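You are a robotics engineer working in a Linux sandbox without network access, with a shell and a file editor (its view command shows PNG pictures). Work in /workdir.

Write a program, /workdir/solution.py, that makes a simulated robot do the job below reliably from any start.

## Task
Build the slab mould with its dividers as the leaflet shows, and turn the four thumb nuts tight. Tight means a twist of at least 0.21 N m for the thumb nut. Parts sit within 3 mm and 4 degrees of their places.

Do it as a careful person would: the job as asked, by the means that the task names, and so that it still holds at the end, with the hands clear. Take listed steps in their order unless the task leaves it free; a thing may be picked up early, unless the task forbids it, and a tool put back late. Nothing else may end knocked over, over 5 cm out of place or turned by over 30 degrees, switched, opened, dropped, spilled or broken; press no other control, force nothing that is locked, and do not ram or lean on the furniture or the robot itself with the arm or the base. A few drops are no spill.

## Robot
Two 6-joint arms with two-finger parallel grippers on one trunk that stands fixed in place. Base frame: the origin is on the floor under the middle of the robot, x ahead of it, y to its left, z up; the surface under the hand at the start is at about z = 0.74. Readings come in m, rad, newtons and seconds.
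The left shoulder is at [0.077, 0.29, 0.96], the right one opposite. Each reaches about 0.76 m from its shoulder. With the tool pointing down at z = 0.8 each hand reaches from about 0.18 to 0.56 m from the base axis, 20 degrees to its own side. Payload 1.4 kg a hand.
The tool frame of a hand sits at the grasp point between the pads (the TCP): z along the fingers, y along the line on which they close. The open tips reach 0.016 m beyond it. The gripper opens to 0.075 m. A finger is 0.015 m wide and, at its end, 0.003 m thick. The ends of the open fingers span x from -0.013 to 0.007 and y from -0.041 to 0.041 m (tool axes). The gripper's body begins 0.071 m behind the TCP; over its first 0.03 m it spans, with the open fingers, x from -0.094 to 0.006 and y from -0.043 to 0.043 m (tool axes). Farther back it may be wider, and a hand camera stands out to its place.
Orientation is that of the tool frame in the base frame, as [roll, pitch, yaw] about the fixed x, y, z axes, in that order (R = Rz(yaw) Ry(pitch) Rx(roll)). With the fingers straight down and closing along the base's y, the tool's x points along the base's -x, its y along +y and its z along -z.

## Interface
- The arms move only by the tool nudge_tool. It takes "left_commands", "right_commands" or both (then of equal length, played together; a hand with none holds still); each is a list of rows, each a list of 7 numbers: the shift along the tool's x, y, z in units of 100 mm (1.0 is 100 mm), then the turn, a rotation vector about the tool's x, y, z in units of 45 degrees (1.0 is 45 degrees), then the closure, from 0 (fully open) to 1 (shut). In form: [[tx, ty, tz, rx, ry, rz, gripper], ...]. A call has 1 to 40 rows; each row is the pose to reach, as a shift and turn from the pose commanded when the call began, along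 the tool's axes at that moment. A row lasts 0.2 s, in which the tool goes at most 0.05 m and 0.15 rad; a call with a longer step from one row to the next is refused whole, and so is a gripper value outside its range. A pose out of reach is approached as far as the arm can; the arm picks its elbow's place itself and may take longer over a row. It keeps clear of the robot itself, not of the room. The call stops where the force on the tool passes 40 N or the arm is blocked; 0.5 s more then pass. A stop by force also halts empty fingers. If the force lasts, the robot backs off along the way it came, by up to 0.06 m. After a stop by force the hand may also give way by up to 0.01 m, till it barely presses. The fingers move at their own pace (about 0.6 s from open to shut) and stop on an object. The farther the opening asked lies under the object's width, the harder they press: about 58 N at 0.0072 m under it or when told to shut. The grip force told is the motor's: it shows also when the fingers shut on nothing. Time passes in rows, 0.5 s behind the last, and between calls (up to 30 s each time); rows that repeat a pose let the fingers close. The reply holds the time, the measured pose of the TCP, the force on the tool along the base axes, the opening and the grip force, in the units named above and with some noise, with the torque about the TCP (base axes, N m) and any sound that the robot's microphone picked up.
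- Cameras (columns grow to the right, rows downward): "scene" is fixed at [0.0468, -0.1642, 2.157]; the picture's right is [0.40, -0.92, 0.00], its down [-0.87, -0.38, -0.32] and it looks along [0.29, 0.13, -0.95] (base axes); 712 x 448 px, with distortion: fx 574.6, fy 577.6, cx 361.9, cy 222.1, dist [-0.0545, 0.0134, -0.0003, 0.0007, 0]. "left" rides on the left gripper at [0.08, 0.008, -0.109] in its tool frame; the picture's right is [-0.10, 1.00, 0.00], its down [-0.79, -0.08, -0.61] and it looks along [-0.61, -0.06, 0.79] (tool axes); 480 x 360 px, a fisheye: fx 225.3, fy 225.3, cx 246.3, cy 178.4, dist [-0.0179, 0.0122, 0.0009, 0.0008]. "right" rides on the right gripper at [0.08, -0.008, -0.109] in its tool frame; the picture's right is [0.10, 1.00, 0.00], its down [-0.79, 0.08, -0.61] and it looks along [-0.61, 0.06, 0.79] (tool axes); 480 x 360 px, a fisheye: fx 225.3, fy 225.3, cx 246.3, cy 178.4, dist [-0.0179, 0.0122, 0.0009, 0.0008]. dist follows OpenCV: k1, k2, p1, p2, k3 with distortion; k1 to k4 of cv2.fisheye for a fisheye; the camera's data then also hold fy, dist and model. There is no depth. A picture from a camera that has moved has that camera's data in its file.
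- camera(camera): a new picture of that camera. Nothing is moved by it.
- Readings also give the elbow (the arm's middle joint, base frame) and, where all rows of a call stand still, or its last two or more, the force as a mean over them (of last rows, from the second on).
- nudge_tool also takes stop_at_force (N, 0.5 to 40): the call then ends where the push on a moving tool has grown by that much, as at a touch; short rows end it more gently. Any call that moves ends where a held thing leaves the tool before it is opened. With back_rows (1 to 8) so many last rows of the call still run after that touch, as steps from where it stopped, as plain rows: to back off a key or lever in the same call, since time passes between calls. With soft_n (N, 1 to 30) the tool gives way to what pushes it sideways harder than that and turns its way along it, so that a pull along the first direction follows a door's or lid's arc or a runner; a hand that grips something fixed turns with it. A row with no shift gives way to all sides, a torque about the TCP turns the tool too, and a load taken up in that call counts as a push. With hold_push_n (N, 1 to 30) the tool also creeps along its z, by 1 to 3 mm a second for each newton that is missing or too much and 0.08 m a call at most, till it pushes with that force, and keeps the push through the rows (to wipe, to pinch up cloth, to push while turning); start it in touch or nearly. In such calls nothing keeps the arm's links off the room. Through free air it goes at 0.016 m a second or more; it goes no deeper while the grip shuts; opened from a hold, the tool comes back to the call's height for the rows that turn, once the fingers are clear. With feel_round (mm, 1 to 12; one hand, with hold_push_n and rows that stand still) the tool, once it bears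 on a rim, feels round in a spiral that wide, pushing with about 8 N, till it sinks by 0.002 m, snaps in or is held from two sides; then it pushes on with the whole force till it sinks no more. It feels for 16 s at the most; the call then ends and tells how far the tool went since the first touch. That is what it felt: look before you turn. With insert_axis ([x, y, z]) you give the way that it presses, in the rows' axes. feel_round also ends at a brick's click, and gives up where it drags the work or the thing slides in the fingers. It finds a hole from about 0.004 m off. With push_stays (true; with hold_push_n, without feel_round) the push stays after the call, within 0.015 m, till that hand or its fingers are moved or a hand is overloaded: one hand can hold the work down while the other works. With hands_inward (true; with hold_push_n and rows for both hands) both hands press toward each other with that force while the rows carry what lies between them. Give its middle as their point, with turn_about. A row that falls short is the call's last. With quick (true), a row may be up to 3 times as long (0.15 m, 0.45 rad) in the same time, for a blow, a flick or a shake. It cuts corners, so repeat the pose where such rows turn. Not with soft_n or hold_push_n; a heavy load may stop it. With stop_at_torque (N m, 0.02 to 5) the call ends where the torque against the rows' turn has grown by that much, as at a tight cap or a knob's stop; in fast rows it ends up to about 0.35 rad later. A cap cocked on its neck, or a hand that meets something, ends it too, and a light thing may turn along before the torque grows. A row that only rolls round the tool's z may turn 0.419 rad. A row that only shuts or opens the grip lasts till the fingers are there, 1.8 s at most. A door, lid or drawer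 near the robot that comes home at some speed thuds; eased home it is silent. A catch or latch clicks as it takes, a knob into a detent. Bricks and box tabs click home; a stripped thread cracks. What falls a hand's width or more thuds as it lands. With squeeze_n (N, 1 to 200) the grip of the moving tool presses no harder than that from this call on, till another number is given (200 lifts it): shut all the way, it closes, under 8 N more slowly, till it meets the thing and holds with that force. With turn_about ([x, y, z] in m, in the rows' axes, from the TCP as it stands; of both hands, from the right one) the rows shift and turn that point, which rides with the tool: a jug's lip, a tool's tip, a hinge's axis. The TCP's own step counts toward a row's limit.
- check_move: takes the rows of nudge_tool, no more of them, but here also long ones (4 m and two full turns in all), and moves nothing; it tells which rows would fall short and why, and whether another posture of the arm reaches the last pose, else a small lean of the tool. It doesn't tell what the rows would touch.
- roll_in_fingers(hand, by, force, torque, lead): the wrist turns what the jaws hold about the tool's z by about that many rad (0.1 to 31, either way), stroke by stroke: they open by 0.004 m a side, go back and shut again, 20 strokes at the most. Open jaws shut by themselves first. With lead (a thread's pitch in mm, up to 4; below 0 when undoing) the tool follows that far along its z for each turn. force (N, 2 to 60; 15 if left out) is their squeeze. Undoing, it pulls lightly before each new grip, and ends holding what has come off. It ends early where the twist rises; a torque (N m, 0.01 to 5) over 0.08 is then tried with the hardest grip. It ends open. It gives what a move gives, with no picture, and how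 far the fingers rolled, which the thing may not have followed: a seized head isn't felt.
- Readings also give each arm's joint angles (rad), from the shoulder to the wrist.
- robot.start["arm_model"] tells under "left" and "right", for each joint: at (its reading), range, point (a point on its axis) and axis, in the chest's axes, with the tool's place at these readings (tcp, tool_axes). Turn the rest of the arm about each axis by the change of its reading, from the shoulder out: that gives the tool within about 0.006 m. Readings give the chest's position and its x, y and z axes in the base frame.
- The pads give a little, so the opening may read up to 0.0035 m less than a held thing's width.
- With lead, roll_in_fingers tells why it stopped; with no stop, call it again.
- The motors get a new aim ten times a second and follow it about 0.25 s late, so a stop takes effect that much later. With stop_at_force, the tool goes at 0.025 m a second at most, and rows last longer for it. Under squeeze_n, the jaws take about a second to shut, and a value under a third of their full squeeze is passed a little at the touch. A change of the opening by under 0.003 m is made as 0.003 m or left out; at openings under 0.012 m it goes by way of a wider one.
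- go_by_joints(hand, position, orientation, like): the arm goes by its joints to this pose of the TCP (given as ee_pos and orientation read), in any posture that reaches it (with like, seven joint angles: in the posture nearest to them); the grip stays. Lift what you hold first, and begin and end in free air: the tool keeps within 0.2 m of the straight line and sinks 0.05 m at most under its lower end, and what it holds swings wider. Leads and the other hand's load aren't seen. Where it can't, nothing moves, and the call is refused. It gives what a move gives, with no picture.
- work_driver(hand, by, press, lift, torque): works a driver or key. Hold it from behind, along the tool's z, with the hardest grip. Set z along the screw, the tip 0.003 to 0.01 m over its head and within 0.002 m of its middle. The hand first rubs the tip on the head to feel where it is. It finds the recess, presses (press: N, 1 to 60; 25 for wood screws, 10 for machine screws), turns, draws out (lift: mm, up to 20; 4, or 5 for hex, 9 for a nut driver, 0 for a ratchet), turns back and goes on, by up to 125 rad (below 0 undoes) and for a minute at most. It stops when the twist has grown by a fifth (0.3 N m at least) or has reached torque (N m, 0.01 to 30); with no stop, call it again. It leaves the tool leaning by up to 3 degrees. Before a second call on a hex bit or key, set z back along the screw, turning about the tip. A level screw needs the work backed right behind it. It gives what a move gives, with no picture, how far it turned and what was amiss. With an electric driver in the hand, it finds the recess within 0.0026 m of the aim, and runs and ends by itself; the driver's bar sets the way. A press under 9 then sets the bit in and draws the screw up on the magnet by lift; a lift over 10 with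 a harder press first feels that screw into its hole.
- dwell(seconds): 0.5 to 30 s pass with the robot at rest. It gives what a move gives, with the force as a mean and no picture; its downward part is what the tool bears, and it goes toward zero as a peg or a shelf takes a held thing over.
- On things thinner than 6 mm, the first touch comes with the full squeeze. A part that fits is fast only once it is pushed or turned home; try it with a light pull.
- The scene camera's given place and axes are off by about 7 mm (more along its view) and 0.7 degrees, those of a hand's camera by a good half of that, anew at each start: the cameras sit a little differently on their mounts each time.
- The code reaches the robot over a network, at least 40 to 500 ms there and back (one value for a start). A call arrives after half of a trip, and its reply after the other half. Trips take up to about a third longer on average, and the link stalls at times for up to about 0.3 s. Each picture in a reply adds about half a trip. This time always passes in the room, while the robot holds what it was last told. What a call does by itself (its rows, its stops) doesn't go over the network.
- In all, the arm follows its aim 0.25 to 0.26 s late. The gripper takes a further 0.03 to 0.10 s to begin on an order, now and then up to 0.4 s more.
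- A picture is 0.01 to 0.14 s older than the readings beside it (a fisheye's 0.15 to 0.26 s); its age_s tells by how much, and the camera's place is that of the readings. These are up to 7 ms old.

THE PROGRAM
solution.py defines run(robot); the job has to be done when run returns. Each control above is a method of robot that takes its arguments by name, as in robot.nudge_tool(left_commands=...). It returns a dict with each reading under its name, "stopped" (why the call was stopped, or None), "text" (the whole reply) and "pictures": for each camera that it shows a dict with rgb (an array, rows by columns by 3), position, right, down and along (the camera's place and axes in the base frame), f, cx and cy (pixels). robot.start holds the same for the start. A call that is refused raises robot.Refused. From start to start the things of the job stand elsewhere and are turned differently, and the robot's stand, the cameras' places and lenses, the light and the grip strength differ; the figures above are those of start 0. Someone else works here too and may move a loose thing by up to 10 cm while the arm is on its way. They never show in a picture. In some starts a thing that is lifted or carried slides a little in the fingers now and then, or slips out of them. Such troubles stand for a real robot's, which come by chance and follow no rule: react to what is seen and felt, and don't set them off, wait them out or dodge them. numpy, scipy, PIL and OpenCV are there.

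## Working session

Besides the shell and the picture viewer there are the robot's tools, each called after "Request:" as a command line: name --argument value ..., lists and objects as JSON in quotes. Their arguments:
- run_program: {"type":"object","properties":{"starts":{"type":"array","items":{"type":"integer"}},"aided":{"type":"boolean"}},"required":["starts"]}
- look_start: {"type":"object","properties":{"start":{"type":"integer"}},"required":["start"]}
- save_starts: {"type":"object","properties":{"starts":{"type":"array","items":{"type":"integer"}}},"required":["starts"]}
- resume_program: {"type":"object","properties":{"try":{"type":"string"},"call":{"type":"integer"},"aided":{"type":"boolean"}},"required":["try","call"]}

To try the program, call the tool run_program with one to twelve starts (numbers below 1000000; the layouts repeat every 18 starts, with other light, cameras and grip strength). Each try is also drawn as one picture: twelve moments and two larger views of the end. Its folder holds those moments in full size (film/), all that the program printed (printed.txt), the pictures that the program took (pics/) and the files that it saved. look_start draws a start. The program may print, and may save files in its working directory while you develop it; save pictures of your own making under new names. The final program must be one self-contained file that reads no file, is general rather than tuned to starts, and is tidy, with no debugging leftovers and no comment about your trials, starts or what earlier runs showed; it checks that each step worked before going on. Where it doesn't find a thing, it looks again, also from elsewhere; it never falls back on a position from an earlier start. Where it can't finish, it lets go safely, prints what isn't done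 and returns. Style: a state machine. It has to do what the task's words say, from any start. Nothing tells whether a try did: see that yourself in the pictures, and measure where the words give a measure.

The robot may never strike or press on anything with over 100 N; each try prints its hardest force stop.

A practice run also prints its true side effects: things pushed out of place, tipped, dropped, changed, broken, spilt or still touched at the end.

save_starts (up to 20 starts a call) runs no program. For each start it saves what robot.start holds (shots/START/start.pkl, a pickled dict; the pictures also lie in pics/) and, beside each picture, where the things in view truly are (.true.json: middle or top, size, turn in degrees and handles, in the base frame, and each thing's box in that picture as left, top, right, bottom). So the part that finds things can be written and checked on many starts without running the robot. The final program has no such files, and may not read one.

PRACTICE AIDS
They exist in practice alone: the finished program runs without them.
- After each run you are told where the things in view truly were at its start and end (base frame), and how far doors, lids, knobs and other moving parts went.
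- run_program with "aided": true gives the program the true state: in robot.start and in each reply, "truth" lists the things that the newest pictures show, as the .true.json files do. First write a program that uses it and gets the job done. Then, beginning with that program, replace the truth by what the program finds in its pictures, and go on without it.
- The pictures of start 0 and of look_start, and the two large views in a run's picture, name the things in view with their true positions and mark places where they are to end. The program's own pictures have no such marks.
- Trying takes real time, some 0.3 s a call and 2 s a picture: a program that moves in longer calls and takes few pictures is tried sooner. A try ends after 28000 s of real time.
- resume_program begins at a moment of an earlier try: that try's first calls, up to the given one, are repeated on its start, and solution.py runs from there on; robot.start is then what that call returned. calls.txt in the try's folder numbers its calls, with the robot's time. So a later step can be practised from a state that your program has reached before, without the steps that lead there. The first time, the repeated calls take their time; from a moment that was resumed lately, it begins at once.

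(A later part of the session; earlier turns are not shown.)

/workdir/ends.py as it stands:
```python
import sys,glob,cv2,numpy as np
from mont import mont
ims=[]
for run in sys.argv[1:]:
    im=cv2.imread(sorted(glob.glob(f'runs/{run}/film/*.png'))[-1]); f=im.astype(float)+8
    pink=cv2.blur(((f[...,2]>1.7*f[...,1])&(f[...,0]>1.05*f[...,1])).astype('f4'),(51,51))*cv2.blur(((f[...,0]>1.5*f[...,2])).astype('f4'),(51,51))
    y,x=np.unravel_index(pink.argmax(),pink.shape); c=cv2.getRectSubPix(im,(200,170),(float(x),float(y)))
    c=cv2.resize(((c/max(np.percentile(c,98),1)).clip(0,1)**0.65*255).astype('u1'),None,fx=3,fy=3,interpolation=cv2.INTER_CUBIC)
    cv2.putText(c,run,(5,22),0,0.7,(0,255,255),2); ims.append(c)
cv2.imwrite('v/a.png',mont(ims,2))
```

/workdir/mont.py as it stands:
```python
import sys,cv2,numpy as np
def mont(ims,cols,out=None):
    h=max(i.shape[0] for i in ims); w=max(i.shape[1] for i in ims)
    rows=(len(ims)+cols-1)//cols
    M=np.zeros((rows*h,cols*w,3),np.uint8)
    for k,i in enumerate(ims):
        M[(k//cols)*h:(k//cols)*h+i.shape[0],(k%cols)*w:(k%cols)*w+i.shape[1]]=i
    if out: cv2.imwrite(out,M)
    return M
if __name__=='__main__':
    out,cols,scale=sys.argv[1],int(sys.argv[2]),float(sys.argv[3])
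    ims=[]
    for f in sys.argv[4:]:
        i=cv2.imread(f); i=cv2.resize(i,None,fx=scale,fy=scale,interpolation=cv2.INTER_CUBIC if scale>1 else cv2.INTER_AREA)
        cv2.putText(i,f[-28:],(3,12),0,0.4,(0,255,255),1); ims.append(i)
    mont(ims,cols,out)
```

Request:
run_program --starts '[235,236,237,238,239,240]' --aided false

```text
start 235: the program ran to its end; ended at 1968 s after 960 calls; force stops 0; side effects: none; picture: runs/045_start235/film.png
truly, at the start (base frame, m): slab mould base middle [0.542, -0.108, 0.784], turned -89.0 degrees; grooved end wall middle [0.647, 0.099, 0.762], turned 151.0 degrees; side wall middle [0.469, -0.396, 0.768], turned -94.0 degrees; long divider middle [0.559, -0.402, 0.768], turned -94.0 degrees; clamp bar middle [0.679, -0.103, 0.746], turned -96.0 degrees; grooved end wall middle [0.776, 0.193, 0.762], turned -170.0 degrees; side wall middle [0.514, -0.399, 0.768], turned -94.0 degrees; long divider middle [0.604, -0.405, 0.768], turned -94.0 degrees; clamp bar middle [0.728, -0.1, 0.746], turned -90.0 degrees; short divider middle [0.458, 0.2, 0.768], turned 7.0 degrees; short divider middle [0.462, 0.161, 0.768], turned 7.0 degrees; short divider middle [0.467, 0.121, 0.768], turned 7.0 degrees; short divider middle [0.472, 0.081, 0.768], turned 7.0 degrees; thumb nut middle [0.354, 0.22, 0.748], turned 68.0 degrees; thumb nut middle [0.411, -0.114, 0.748], turned -80.0 degrees; thumb nut middle [0.4, -0.046, 0.748], turned -148.0 degrees
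truly, at the end (base frame, m): slab mould base middle [0.422, -0.086, 0.784], turned -89.0 degrees; grooved end wall middle [0.42, 0.024, 0.778], turned 1.0 degrees; side wall middle [0.348, -0.087, 0.778], turned 91.0 degrees; long divider middle [0.399, -0.086, 0.778], turned -89.0 degrees; clamp bar middle [0.496, -0.084, 0.807], turned -89.0 degrees; grooved end wall middle [0.424, -0.196, 0.778], turned -179.0 degrees; side wall middle [0.497, -0.084, 0.778], turned 91.0 degrees; long divider middle [0.447, -0.085, 0.778], turned 91.0 degrees; clamp bar middle [0.349, -0.086, 0.807], turned -89.0 degrees; short divider middle [0.422, -0.025, 0.778], turned 1.0 degrees; short divider middle [0.422, -0.065, 0.778], turned 1.0 degrees; short divider middle [0.423, -0.105, 0.778], turned 1.0 degrees; short divider middle [0.424, -0.146, 0.778], turned 1.0 degrees; thumb nut middle [0.346, 0.025, 0.821], turned -58.0 degrees; thumb nut middle [0.498, -0.196, 0.821], turned -68.0 degrees; thumb nut middle [0.35, -0.199, 0.821], turned -95.0 degrees
pick: the short divider has slipped out of the left hand
pick: the thumb nut is not where it was
The mould is built and its four thumb nuts are tight.
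Twist felt on the thumb nuts, in N m: [0.45, 0.49, 0.45, 0.45]

start 236: the program ran to its end; ended at 1769 s after 888 calls; force stops 0; side effects: none; picture: runs/045_start236/film.png
truly, at the start (base frame, m): slab mould base middle [0.495, 0.0, 0.784], turned -90.0 degrees; grooved end wall middle [0.548, 0.25, 0.762], turned -90.0 degrees; side wall middle [0.523, -0.257, 0.768], turned -122.0 degrees; long divider middle [0.599, -0.304, 0.768], turned -122.0 degrees; clamp bar middle [0.621, 0.078, 0.746], turned 93.0 degrees; grooved end wall middle [0.683, 0.295, 0.762], turned 12.0 degrees; side wall middle [0.561, -0.281, 0.768], turned -122.0 degrees; long divider middle [0.637, -0.328, 0.768], turned -122.0 degrees; clamp bar middle [0.674, -0.013, 0.746], turned -91.0 degrees; short divider middle [0.38, 0.317, 0.768], turned -5.0 degrees; short divider middle [0.376, 0.277, 0.768], turned -5.0 degrees; short divider middle [0.373, 0.237, 0.768], turned -5.0 degrees; short divider middle [0.37, 0.197, 0.768], turned -5.0 degrees; thumb nut middle [0.493, 0.228, 0.748], turned 18.0 degrees; thumb nut middle [0.425, -0.29, 0.748], turned -26.0 degrees; thumb nut middle [0.355, -0.095, 0.748], turned 40.0 degrees
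truly, at the end (base frame, m): slab mould base middle [0.429, -0.007, 0.784], turned -90.0 degrees; grooved end wall middle [0.429, 0.103, 0.778], turned 0.0 degrees; side wall middle [0.355, -0.007, 0.778], turned -90.0 degrees; long divider middle [0.405, -0.006, 0.778], turned -90.0 degrees; clamp bar middle [0.502, -0.007, 0.807], turned 90.0 degrees; grooved end wall middle [0.429, -0.117, 0.778], turned -180.0 degrees; side wall middle [0.503, -0.008, 0.778], turned -90.0 degrees; long divider middle [0.453, -0.007, 0.778], turned -90.0 degrees; clamp bar middle [0.355, -0.008, 0.807], turned -90.0 degrees; short divider middle [0.43, 0.053, 0.778], turned 0.0 degrees; short divider middle [0.43, 0.013, 0.778], turned 0.0 degrees; short divider middle [0.43, -0.027, 0.778], turned 0.0 degrees; short divider middle [0.43, -0.066, 0.778], turned 0.0 degrees; thumb nut middle [0.354, 0.105, 0.821], turned -54.0 degrees; thumb nut middle [0.503, -0.119, 0.821], turned -118.0 degrees; thumb nut middle [0.355, -0.119, 0.821], turned 111.0 degrees
The mould is built and its four thumb nuts are tight.
Twist felt on the thumb nuts, in N m: [0.49, 0.45, 0.5, 0.49]

start 237: the program ran to its end; ended at 1482 s after 838 calls; force stops 0; side effects: none; picture: runs/045_start237/film.png
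truly, at the start (base frame, m): slab mould base middle [0.5, -0.104, 0.784], turned -91.0 degrees; grooved end wall middle [0.597, 0.134, 0.762], turned -99.0 degrees; side wall middle [0.44, -0.417, 0.768], turned -65.0 degrees; long divider middle [0.521, -0.378, 0.768], turned -65.0 degrees; clamp bar middle [0.63, -0.125, 0.746], turned -94.0 degrees; grooved end wall middle [0.658, 0.155, 0.762], turned 83.0 degrees; side wall middle [0.48, -0.398, 0.768], turned -65.0 degrees; long divider middle [0.562, -0.359, 0.768], turned -65.0 degrees; clamp bar middle [0.678, -0.1, 0.746], turned -90.0 degrees; short divider middle [0.376, 0.2, 0.768], turned 3.0 degrees; short divider middle [0.378, 0.16, 0.768], turned 3.0 degrees; short divider middle [0.38, 0.12, 0.768], turned 3.0 degrees; short divider middle [0.382, 0.08, 0.768], turned 3.0 degrees; thumb nut middle [0.538, 0.197, 0.748], turned -79.0 degrees; thumb nut middle [0.324, -0.212, 0.748], turned 115.0 degrees; thumb nut middle [0.324, -0.071, 0.748], turned 100.0 degrees
truly, at the end (base frame, m): slab mould base middle [0.387, -0.086, 0.784], turned -92.0 degrees; grooved end wall middle [0.391, 0.024, 0.778], turned -2.0 degrees; side wall middle [0.313, -0.083, 0.778], turned 88.0 degrees; long divider middle [0.364, -0.086, 0.778], turned 88.0 degrees; clamp bar middle [0.461, -0.088, 0.807], turned -92.0 degrees; grooved end wall middle [0.384, -0.196, 0.778], turned 178.0 degrees; side wall middle [0.462, -0.088, 0.778], turned 88.0 degrees; long divider middle [0.412, -0.088, 0.778], turned 88.0 degrees; clamp bar middle [0.313, -0.083, 0.807], turned -91.0 degrees; short divider middle [0.389, -0.027, 0.778], turned -2.0 degrees; short divider middle [0.388, -0.067, 0.778], turned -2.0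 degrees; short divider middle [0.387, -0.107, 0.778], turned -2.0 degrees; short divider middle [0.386, -0.147, 0.778], turned -2.0 degrees; thumb nut middle [0.464, 0.024, 0.821], turned -150.0 degrees; thumb nut middle [0.31, -0.196, 0.821], turned 99.0 degrees; thumb nut middle [0.458, -0.2, 0.821], turned 29.0 degrees
The mould is built and its four thumb nuts are tight.
Twist felt on the thumb nuts, in N m: [0.45, 0.47, 0.45, 0.48]

start 238: the program ran to its end; ended at 1681 s after 926 calls; force stops 0; side effects: none; picture: runs/045_start238/film.png
truly, at the start (base frame, m): slab mould base middle [0.508, -0.059, 0.784], turned -91.0 degrees; grooved end wall middle [0.585, 0.187, 0.762], turned -94.0 degrees; side wall middle [0.408, -0.376, 0.768], turned -69.0 degrees; long divider middle [0.492, -0.345, 0.768], turned -69.0 degrees; clamp bar middle [0.669, -0.335, 0.746], turned -64.0 degrees; grooved end wall middle [0.776, 0.237, 0.762], turned 177.0 degrees; side wall middle [0.45, -0.361, 0.768], turned -69.0 degrees; long divider middle [0.534, -0.329, 0.768], turned -69.0 degrees; clamp bar middle [0.728, -0.05, 0.746], turned -90.0 degrees; short divider middle [0.471, 0.27, 0.768], turned -1.0 degrees; short divider middle [0.47, 0.23, 0.768], turned -1.0 degrees; short divider middle [0.469, 0.19, 0.768], turned -1.0 degrees; short divider middle [0.468, 0.15, 0.768], turned -1.0 degrees; thumb nut middle [0.369, -0.091, 0.748], turned -23.0 degrees; thumb nut middle [0.36, 0.03, 0.748], turned 46.0 degrees; thumb nut middle [0.368, -0.199, 0.748], turned 166.0 degrees
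truly, at the end (base frame, m): slab mould base middle [0.43, -0.03, 0.784], turned -90.0 degrees; grooved end wall middle [0.429, 0.08, 0.778], turned 0.0 degrees; side wall middle [0.356, -0.03, 0.778], turned 90.0 degrees; long divider middle [0.407, -0.03, 0.778], turned 90.0 degrees; clamp bar middle [0.504, -0.029, 0.807], turned 91.0 degrees; grooved end wall middle [0.431, -0.14, 0.778], turned -180.0 degrees; side wall middle [0.504, -0.029, 0.778], turned 90.0 degrees; long divider middle [0.455, -0.03, 0.778], turned 90.0 degrees; clamp bar middle [0.355, -0.03, 0.807], turned -90.0 degrees; short divider middle [0.43, 0.03, 0.778], turned 0.0 degrees; short divider middle [0.431, -0.01, 0.778], turned 0.0 degrees; short divider middle [0.431, -0.05, 0.778], turned 0.0 degrees; short divider middle [0.431, -0.09, 0.778], turned 0.0 degrees; thumb nut middle [0.504, -0.142, 0.821], turned 167.0 degrees; thumb nut middle [0.355, 0.082, 0.821], turned -105.0 degrees; thumb nut middle [0.356, -0.142, 0.821], turned -164.0 degrees
The mould is built and its four thumb nuts are tight.
Twist felt on the thumb nuts, in N m: [0.47, 0.51, 0.45, 0.45]

start 239: the program ran to its end; ended at 2094 s after 1049 calls; force stops 0; side effects: none; picture: runs/045_start239/film.png
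truly, at the start (base frame, m): slab mould base middle [0.543, 0.105, 0.784], turned -84.0 degrees; grooved end wall middle [0.599, 0.352, 0.762], turned -106.0 degrees; side wall middle [0.506, -0.181, 0.768], turned -92.0 degrees; long divider middle [0.596, -0.183, 0.768], turned -92.0 degrees; clamp bar middle [0.689, 0.061, 0.746], turned -93.0 degrees; grooved end wall middle [0.716, 0.345, 0.762], turned -89.0 degrees; side wall middle [0.551, -0.182, 0.768], turned -92.0 degrees; long divider middle [0.641, -0.185, 0.768], turned -92.0 degrees; clamp bar middle [0.728, 0.1, 0.746], turned -90.0 degrees; short divider middle [0.45, 0.411, 0.768], turned 14.0 degrees; short divider middle [0.459, 0.372, 0.768], turned 14.0 degrees; short divider middle [0.469, 0.333, 0.768], turned 14.0 degrees; short divider middle [0.479, 0.294, 0.768], turned 14.0 degrees; thumb nut middle [0.374, 0.117, 0.748], turned 157.0 degrees; thumb nut middle [0.398, -0.132, 0.748], turned 53.0 degrees; thumb nut middle [0.384, -0.074, 0.748], turned -57.0 degrees
truly, at the end (base frame, m): slab mould base middle [0.439, 0.074, 0.784], turned -90.0 degrees; grooved end wall middle [0.439, 0.184, 0.778], turned 0.0 degrees; side wall middle [0.512, 0.074, 0.778], turned -90.0 degrees; long divider middle [0.415, 0.074, 0.778], turned -90.0 degrees; clamp bar middle [0.512, 0.073, 0.807], turned -90.0 degrees; grooved end wall middle [0.438, -0.036, 0.778], turned 180.0 degrees; side wall middle [0.364, 0.073, 0.778], turned -90.0 degrees; long divider middle [0.463, 0.074, 0.778], turned -90.0 degrees; clamp bar middle [0.365, 0.073, 0.807], turned -91.0 degrees; short divider middle [0.438, 0.134, 0.778], turned 0.0 degrees; short divider middle [0.439, 0.094, 0.778], turned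 0.0 degrees; short divider middle [0.438, 0.054, 0.778], turned 0.0 degrees; short divider middle [0.439, 0.014, 0.778], turned 0.0 degrees; thumb nut middle [0.365, 0.186, 0.821], turned 6.0 degrees; thumb nut middle [0.513, 0.185, 0.821], turned -72.0 degrees; thumb nut middle [0.364, -0.038, 0.821], turned -128.0 degrees
pick: the end wall has slipped out of the left hand
pick: the end wall has slipped out of the left hand
The mould is built and its four thumb nuts are tight.
Twist felt on the thumb nuts, in N m: [0.47, 0.49, 0.47, 0.45]

start 240: the program ran to its end; ended at 1593 s after 830 calls; force stops 0; side effects: none; picture: runs/045_start240/film.png
truly, at the start (base frame, m): slab mould base middle [0.454, -0.035, 0.784], turned -89.0 degrees; grooved end wall middle [0.382, 0.299, 0.762], turned -1.0 degrees; side wall middle [0.302, -0.355, 0.768], turned -83.0 degrees; long divider middle [0.391, -0.344, 0.768], turned -83.0 degrees; clamp bar middle [0.584, -0.069, 0.746], turned -87.0 degrees; grooved end wall middle [0.552, 0.209, 0.762], turned -176.0 degrees; side wall middle [0.347, -0.349, 0.768], turned -83.0 degrees; long divider middle [0.436, -0.338, 0.768], turned -83.0 degrees; clamp bar middle [0.628, -0.05, 0.746], turned -90.0 degrees; short divider middle [0.355, 0.25, 0.768], turned 0.0 degrees; short divider middle [0.355, 0.21, 0.768], turned 0.0 degrees; short divider middle [0.355, 0.17, 0.768], turned 0.0 degrees; short divider middle [0.355, 0.13, 0.768], turned 0.0 degrees; thumb nut middle [0.258, -0.144, 0.748], turned -1.0 degrees; thumb nut middle [0.315, -0.179, 0.748], turned -77.0 degrees; thumb nut middle [0.296, -0.083, 0.748], turned -56.0 degrees
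truly, at the end (base frame, m): slab mould base middle [0.397, -0.034, 0.784], turned -88.0 degrees; grooved end wall middle [0.393, 0.076, 0.778], turned 2.0 degrees; side wall middle [0.322, -0.036, 0.778], turned 92.0 degrees; long divider middle [0.372, -0.035, 0.778], turned 92.0 degrees; clamp bar middle [0.471, -0.032, 0.807], turned -88.0 degrees; grooved end wall middle [0.4, -0.144, 0.778], turned -178.0 degrees; side wall middle [0.471, -0.031, 0.778], turned 92.0 degrees; long divider middle [0.42, -0.033, 0.778], turned 92.0 degrees; clamp bar middle [0.324, -0.036, 0.807], turned -88.0 degrees; short divider middle [0.395, 0.026, 0.778], turned 2.0 degrees; short divider middle [0.396, -0.014, 0.778], turned 2.0 degrees; short divider middle [0.397, -0.054, 0.778], turned 2.0 degrees; short divider middle [0.398, -0.094, 0.778], turned 2.0 degrees; thumb nut middle [0.327, -0.148, 0.821], turned -109.0 degrees; thumb nut middle [0.475, -0.144, 0.821], turned -98.0 degrees; thumb nut middle [0.468, 0.08, 0.821], turned 59.0 degrees
The mould is built and its four thumb nuts are tight.
Twist felt on the thumb nuts, in N m: [0.48, 0.46, 0.46, 0.46]
```

```bash
cd /workdir && export OMP_NUM_THREADS=1 OPENBLAS_NUM_THREADS=1 && python3 meas.py <<'E'
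235: 422 -86 784 -89; 420 24 778 1; 348 -87 778 91; 399 -86 778 -89; 496 -84 807 -89; 424 -196 778 -179; 497 -84 778 91; 447 -85 778 91; 349 -86 807 -89; 422 -25 778 1; 422 -65 778 1; 423 -105 778 1; 424 -146 778 1; 346 25 821 -58; 498 -196 821 -68; 350 -199 821 -95
236: 429 -7 784 -90; 429 103 778 0; 355 -7 778 -90; 405 -6 778 -90; 502 -7 807 90; 429 -117 778 -180; 503 -8 778 -90; 453 -7 778 -90; 355 -8 807 -90; 430 53 778 0; 430 13 778 0; 430 -27 778 0; 430 -66 778 0; 354 105 821 -54; 503 -119 821 -118; 355 -119 821 111
237: 387 -86 784 -92; 391 24 778 -2; 313 -83 778 88; 364 -86 778 88; 461 -88 807 -92; 384 -196 778 178; 462 -88 778 88; 412 -88 778 88; 313 -83 807 -91; 389 -27 778 -2; 388 -67 778 -2; 387 -107 778 -2; 386 -147 778 -2; 464 24 821 -150; 310 -196 821 99; 458 -200 821 29
238: 430 -30 784 -90; 429 80 778 0; 356 -30 778 90; 407 -30 778 90; 504 -29 807 91; 431 -140 778 -180; 504 -29 778 90; 455 -30 778 90; 355 -30 807 -90; 430 30 778 0; 431 -10 778 0; 431 -50 778 0; 431 -90 778 0; 504 -142 821 167; 355 82 821 -105; 356 -142 821 -164
239: 439 74 784 -90; 439 184 778 0; 512 74 778 -90; 415 74 778 -90; 512 73 807 -90; 438 -36 778 180; 364 73 778 -90; 463 74 778 -90; 365 73 807 -91; 438 134 778 0; 439 94 778 0; 438 54 778 0; 439 14 778 0; 365 186 821 6; 513 185 821 -72; 364 -38 821 -128
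240: 397 -34 784 -88; 393 76 778 2; 322 -36 778 92; 372 -35 778 92; 471 -32 807 -88; 400 -144 778 -178; 471 -31 778 92; 420 -33 778 92; 324 -36 807 -88; 395 26 778 2; 396 -14 778 2; 397 -54 778 2; 398 -94 778 2; 327 -148 821 -109; 475 -144 821 -98; 468 80 821 59
E
python3 ends.py 045_start235 045_start236 045_start237 045_start238 045_start239 045_start240; cmp solution.py good_044.py && echo same; grep -nE "open\(|pickle|imwrite|np\.save|np\.load|truth|import " solution.py; grep -niE "#.*(start [0-9]|trial|run [0-9]|debug|todo|earlier)" solution.py; grep -n "print(" solution.py; sed -n 1,40p solution.py
```

```text
235 worst offset 1.4 mm, worst turn 0 deg, distinct seats 15/15
236 worst offset 1.3 mm, worst turn 0 deg, distinct seats 15/15
237 worst offset 1.5 mm, worst turn 1 deg, distinct seats 15/15
238 worst offset 1.0 mm, worst turn 1 deg, distinct seats 15/15
239 worst offset 1.4 mm, worst turn 1 deg, distinct seats 15/15
240 worst offset 1.1 mm, worst turn 0 deg, distinct seats 15/15
same
7:import collections
8:import contextlib
9:import functools
10:import itertools
12:import cv2
13:import numpy as np
14:from scipy import ndimage
15:from scipy.optimize import linear_sum_assignment
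16:from scipy.spatial.transform import Rotation
2255:                print(f"{self.state}: {trouble}")
2510:            print("Not done: the kit was not found, and nothing is built.")
2515:        print("Not done: " + ", ".join(undone) if undone else "The mould is built and its four thumb nuts are tight.")
2516:        print("Twist felt on the thumb nuts, in N m:", list(self.twists.values()))
"""Builds the slab mould with its dividers as the leaflet shows, and turns its four thumb nuts tight.

Models of the parts are fitted to the edges in the pictures, which tells where the parts are and how far
the arms truly stand from their readings. A planner chooses grasps and viewpoints from that. The job itself
is the state machine Job at the end of this file.
"""
import collections
import contextlib
import functools
import itertools

import cv2
import numpy as np
from scipy import ndimage
from scipy.optimize import linear_sum_assignment
from scipy.spatial.transform import Rotation

MM = 1e-3
DEG = np.pi / 180
TABLE = 0.74
X, Y, Z = np.eye(3)
DOWN = np.diag([-1.0, 1, -1, 1])


class Trouble(Exception):
    """A step has not worked."""


# ---------------------------------------------------------------- rigid motions (single or stacked)

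def norm(v):
    return np.linalg.norm(v, axis=-1)


def unit(v):
    v = np.asarray(v, float)
    return v / np.maximum(norm(v)[..., None], 1e-12)


def ramp(value, low, high):
```

View /workdir/v/a.png

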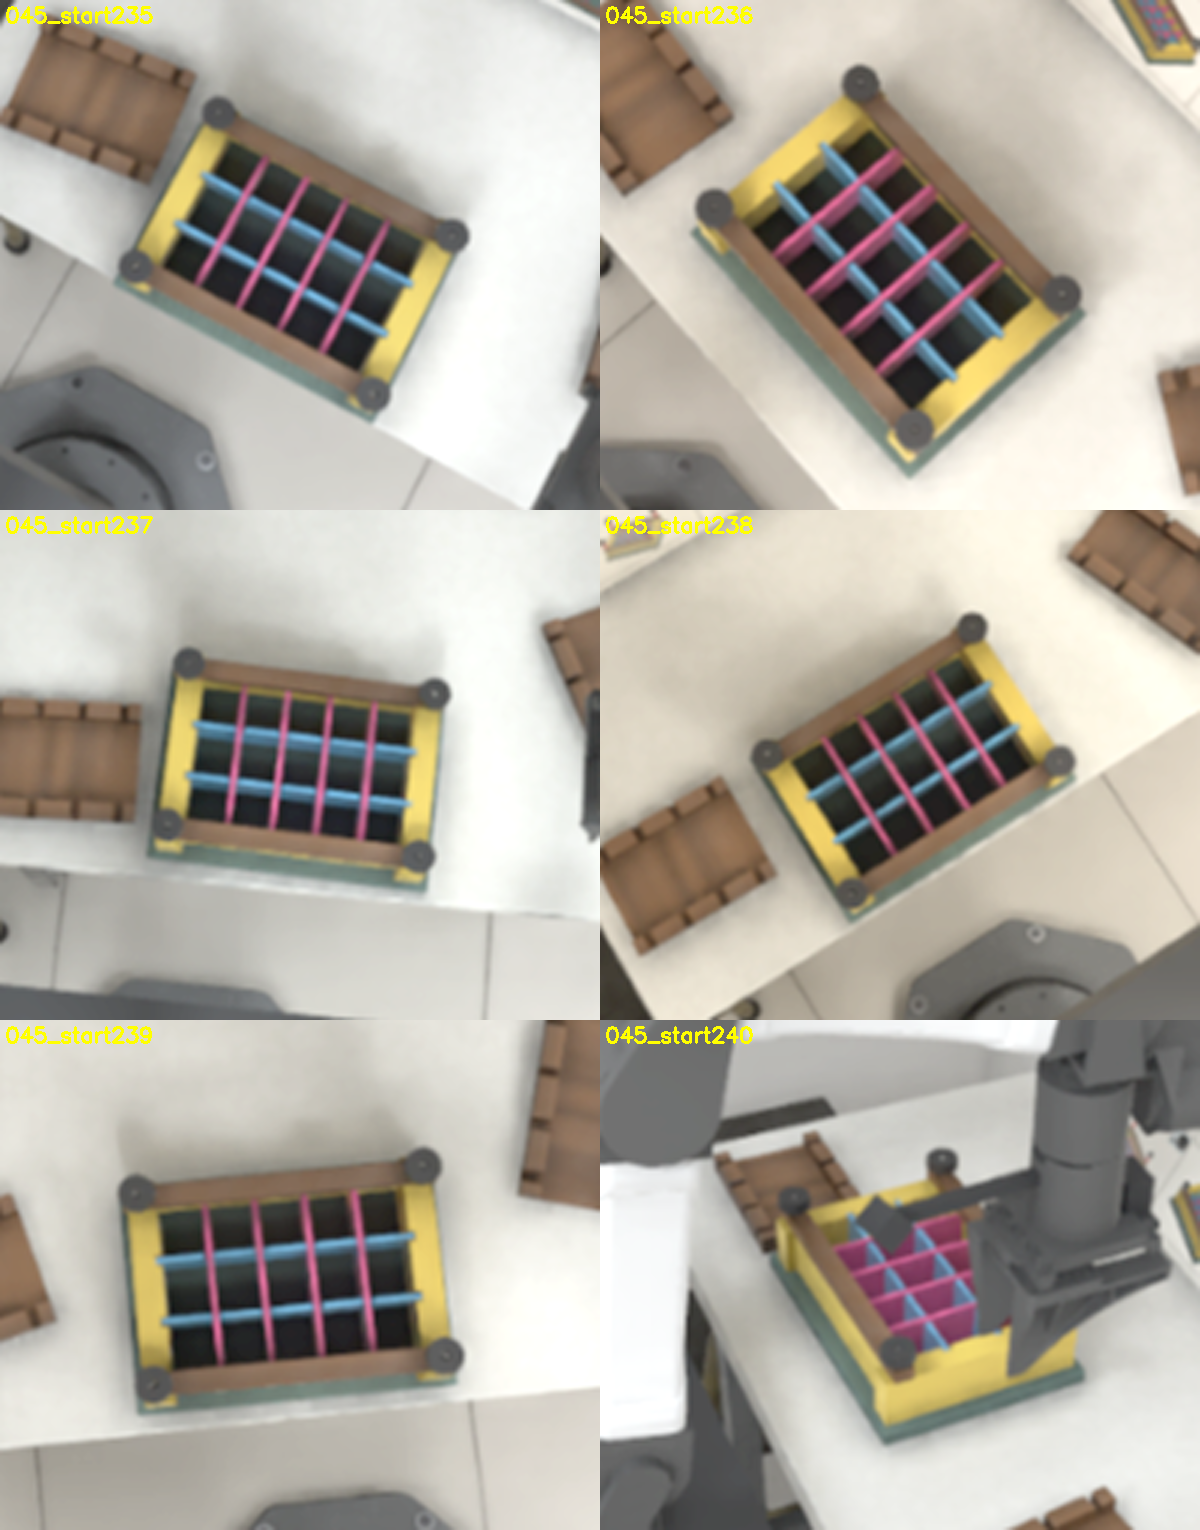

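View /workdir/runs/045_start240/film.png

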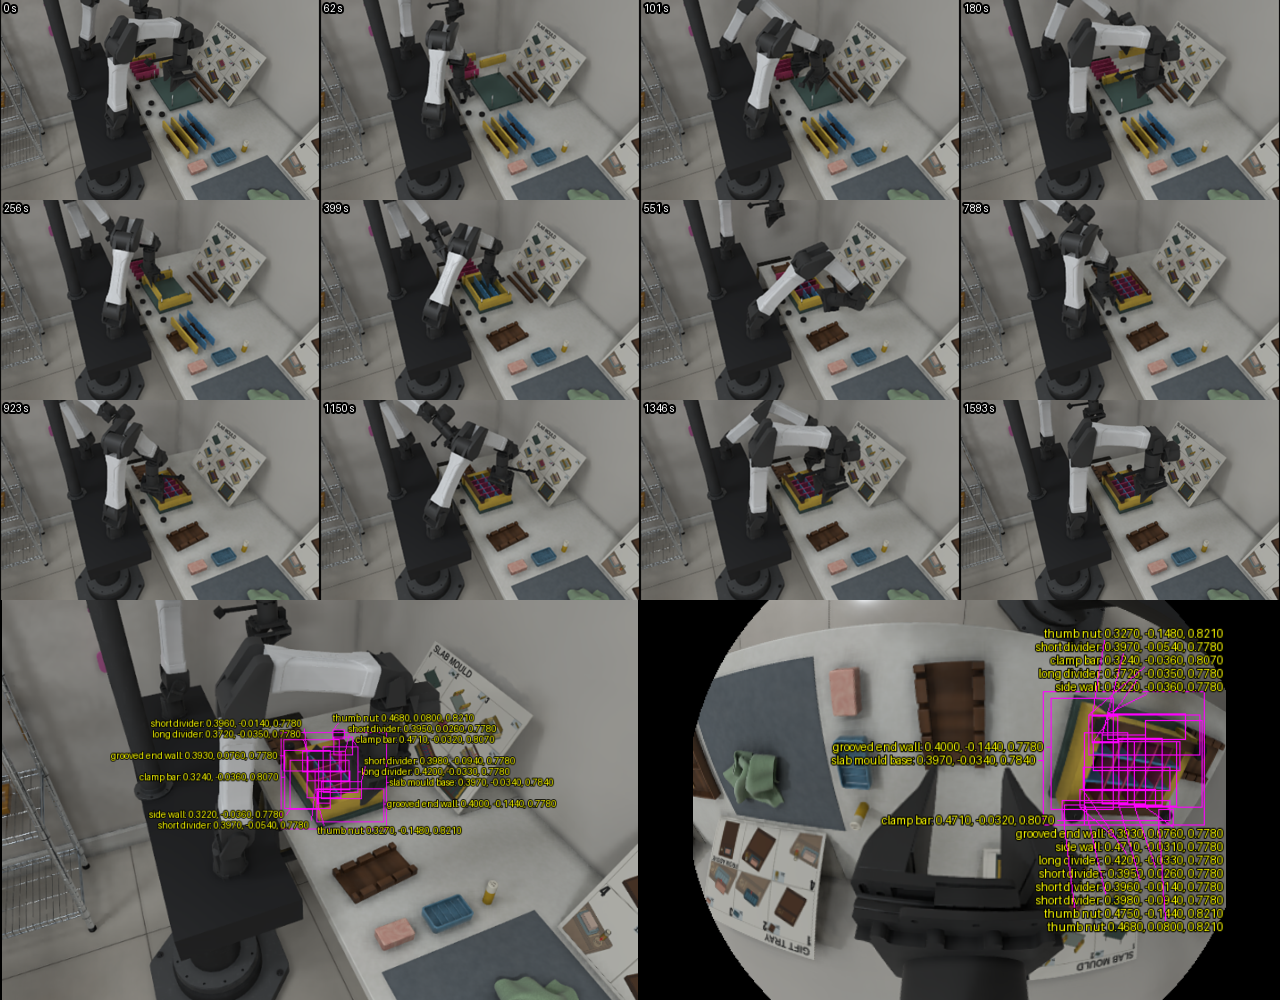

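```bash
cd /workdir && ls runs/045_start240/film; ls runs/045_start240/pics | tail -8; tail -8 runs/045_start240/calls.txt | cut -c1-200; sed -n 2225,2275p solution.py; sed -n 2470,2521p solution.py
```

```text
00_0s.png
01_62s.png
02_101s.png
03_180s.png
04_256s.png
05_399s.png
06_551s.png
07_788s.png
08_923s.png
09_1150s.png
10_1346s.png
11_1593s.png
819_left.json
819_left.png
820_right.json
820_right.png
823_left.json
823_left.png
825_left.json
825_left.png
823 1581.8 s nudge_tool
824 1583.3 s nudge_tool
825 1584.8 s nudge_tool
826 1586.1 s nudge_tool
827 1587.2 s nudge_tool
828 1588.9 s nudge_tool
829 1592.3 s nudge_tool
830 1593.4 s nudge_tool
            self.follow({arm: arm.posture(between(stroke[first], stroke[first + 1], angle / (5 * DEG)))[None]}, stride=0.01, rest=3)
            felt = self.twist_felt(arm)
        self.relax([arm])
        self.grip([arm], NUT_OPENING)
        if felt < AMPLE_TORQUE:
            self.roll_back(arm, stroke, first)
        return felt


# ---------------------------------------------------------------- the job as a state machine

MOST_TROUBLES = 12
MOST_PICKS = 10
ROOM_TO_SWING = 0.09


class Job(Handler):
    """Each state is a method that does one step, checks it and names the next state."""

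    def __init__(self, robot):
        super().__init__(robot)
        self.state, self.troubles, self.picks = "survey", 0, 0
        self.grasp = self.spot = self.seat = self.goal = self.part = None
        self.to_arrange, self.twists = [], {}

    def work(self):
        while self.state:
            try:
                self.state = getattr(self, self.state)()
            except Exception as trouble:  # whatever ends a step early, the hands have to be made safe
                print(f"{self.state}: {trouble}")
                self.troubles += 1
                self.restlessness = 0.5 * (self.troubles - 1)
                if self.state in ("give_up", "withdraw"):
                    self.state = "report"
                else:
                    self.state = "recover" if self.troubles <= MOST_TROUBLES else "give_up"

    def advanced(self):
        self.troubles = self.picks = self.restlessness = 0
        self.bumps.clear()

    def due(self):
        """The kind of part that the leaflet asks for next."""
        return None if self.to_arrange else next((shape for shape in SEATS if self.empty_seats(shape)), None)

    def strays(self):
        """Parts that have fallen over or lie on top of something."""
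        return [thing for thing in self.things if thing.shape in SEATS and thing.parent is None and not self.stands(thing)]

    def slack_nuts(self):

    def screw(self):
        nut = self.slack_nuts()[0]
        self.twists[nut] = self.screw_down(nut)
        nut.T = upright(nut.T, NUT_SEAT * MM)
        self.belief.loosen(nut, IN_SEAT)
        self.advanced()
        return "choose"

    def recover(self):
        """Gets the hands into free air."""
        for arm in self.arms:
            if arm.has_lost():
                part, arm.held, self.spot = arm.held, None, None
                part.parent, part.T = None, upright(part.world(), TABLE)
                self.missing.insert(0, part)
        self.relax(self.arms)
        for arm in sorted(self.arms, key=lambda arm: -arm.T[2, 3]):
            with contextlib.suppress(Trouble):
                self.back_off(arm)
        self.goal = None
        return "choose" if self.patch else "survey"

    def shed(self):
        self.lay_down(self.holder())
        return "choose"

    def give_up(self):
        self.recover()
        if self.holder():
            self.shed()
        return "withdraw"

    def withdraw(self):
        for arm in self.arms:
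            self.travel(arm, self.home(arm))
        return "report"

    def report(self):
        if not self.patch:
            print("Not done: the kit was not found, and nothing is built.")
            return None
        undone = [f"{len(self.empty_seats(shape))} x {shape.name} not fitted" for shape in SEATS if self.empty_seats(shape)]
        if len(self.twists) < len(STUDS):
            undone.append(f"{len(STUDS) - len(self.twists)} x thumb nut not tight")
        print("Not done: " + ", ".join(undone) if undone else "The mould is built and its four thumb nuts are tight.")
        print("Twist felt on the thumb nuts, in N m:", list(self.twists.values()))
        return None


def run(robot):
    Job(robot).work()
```

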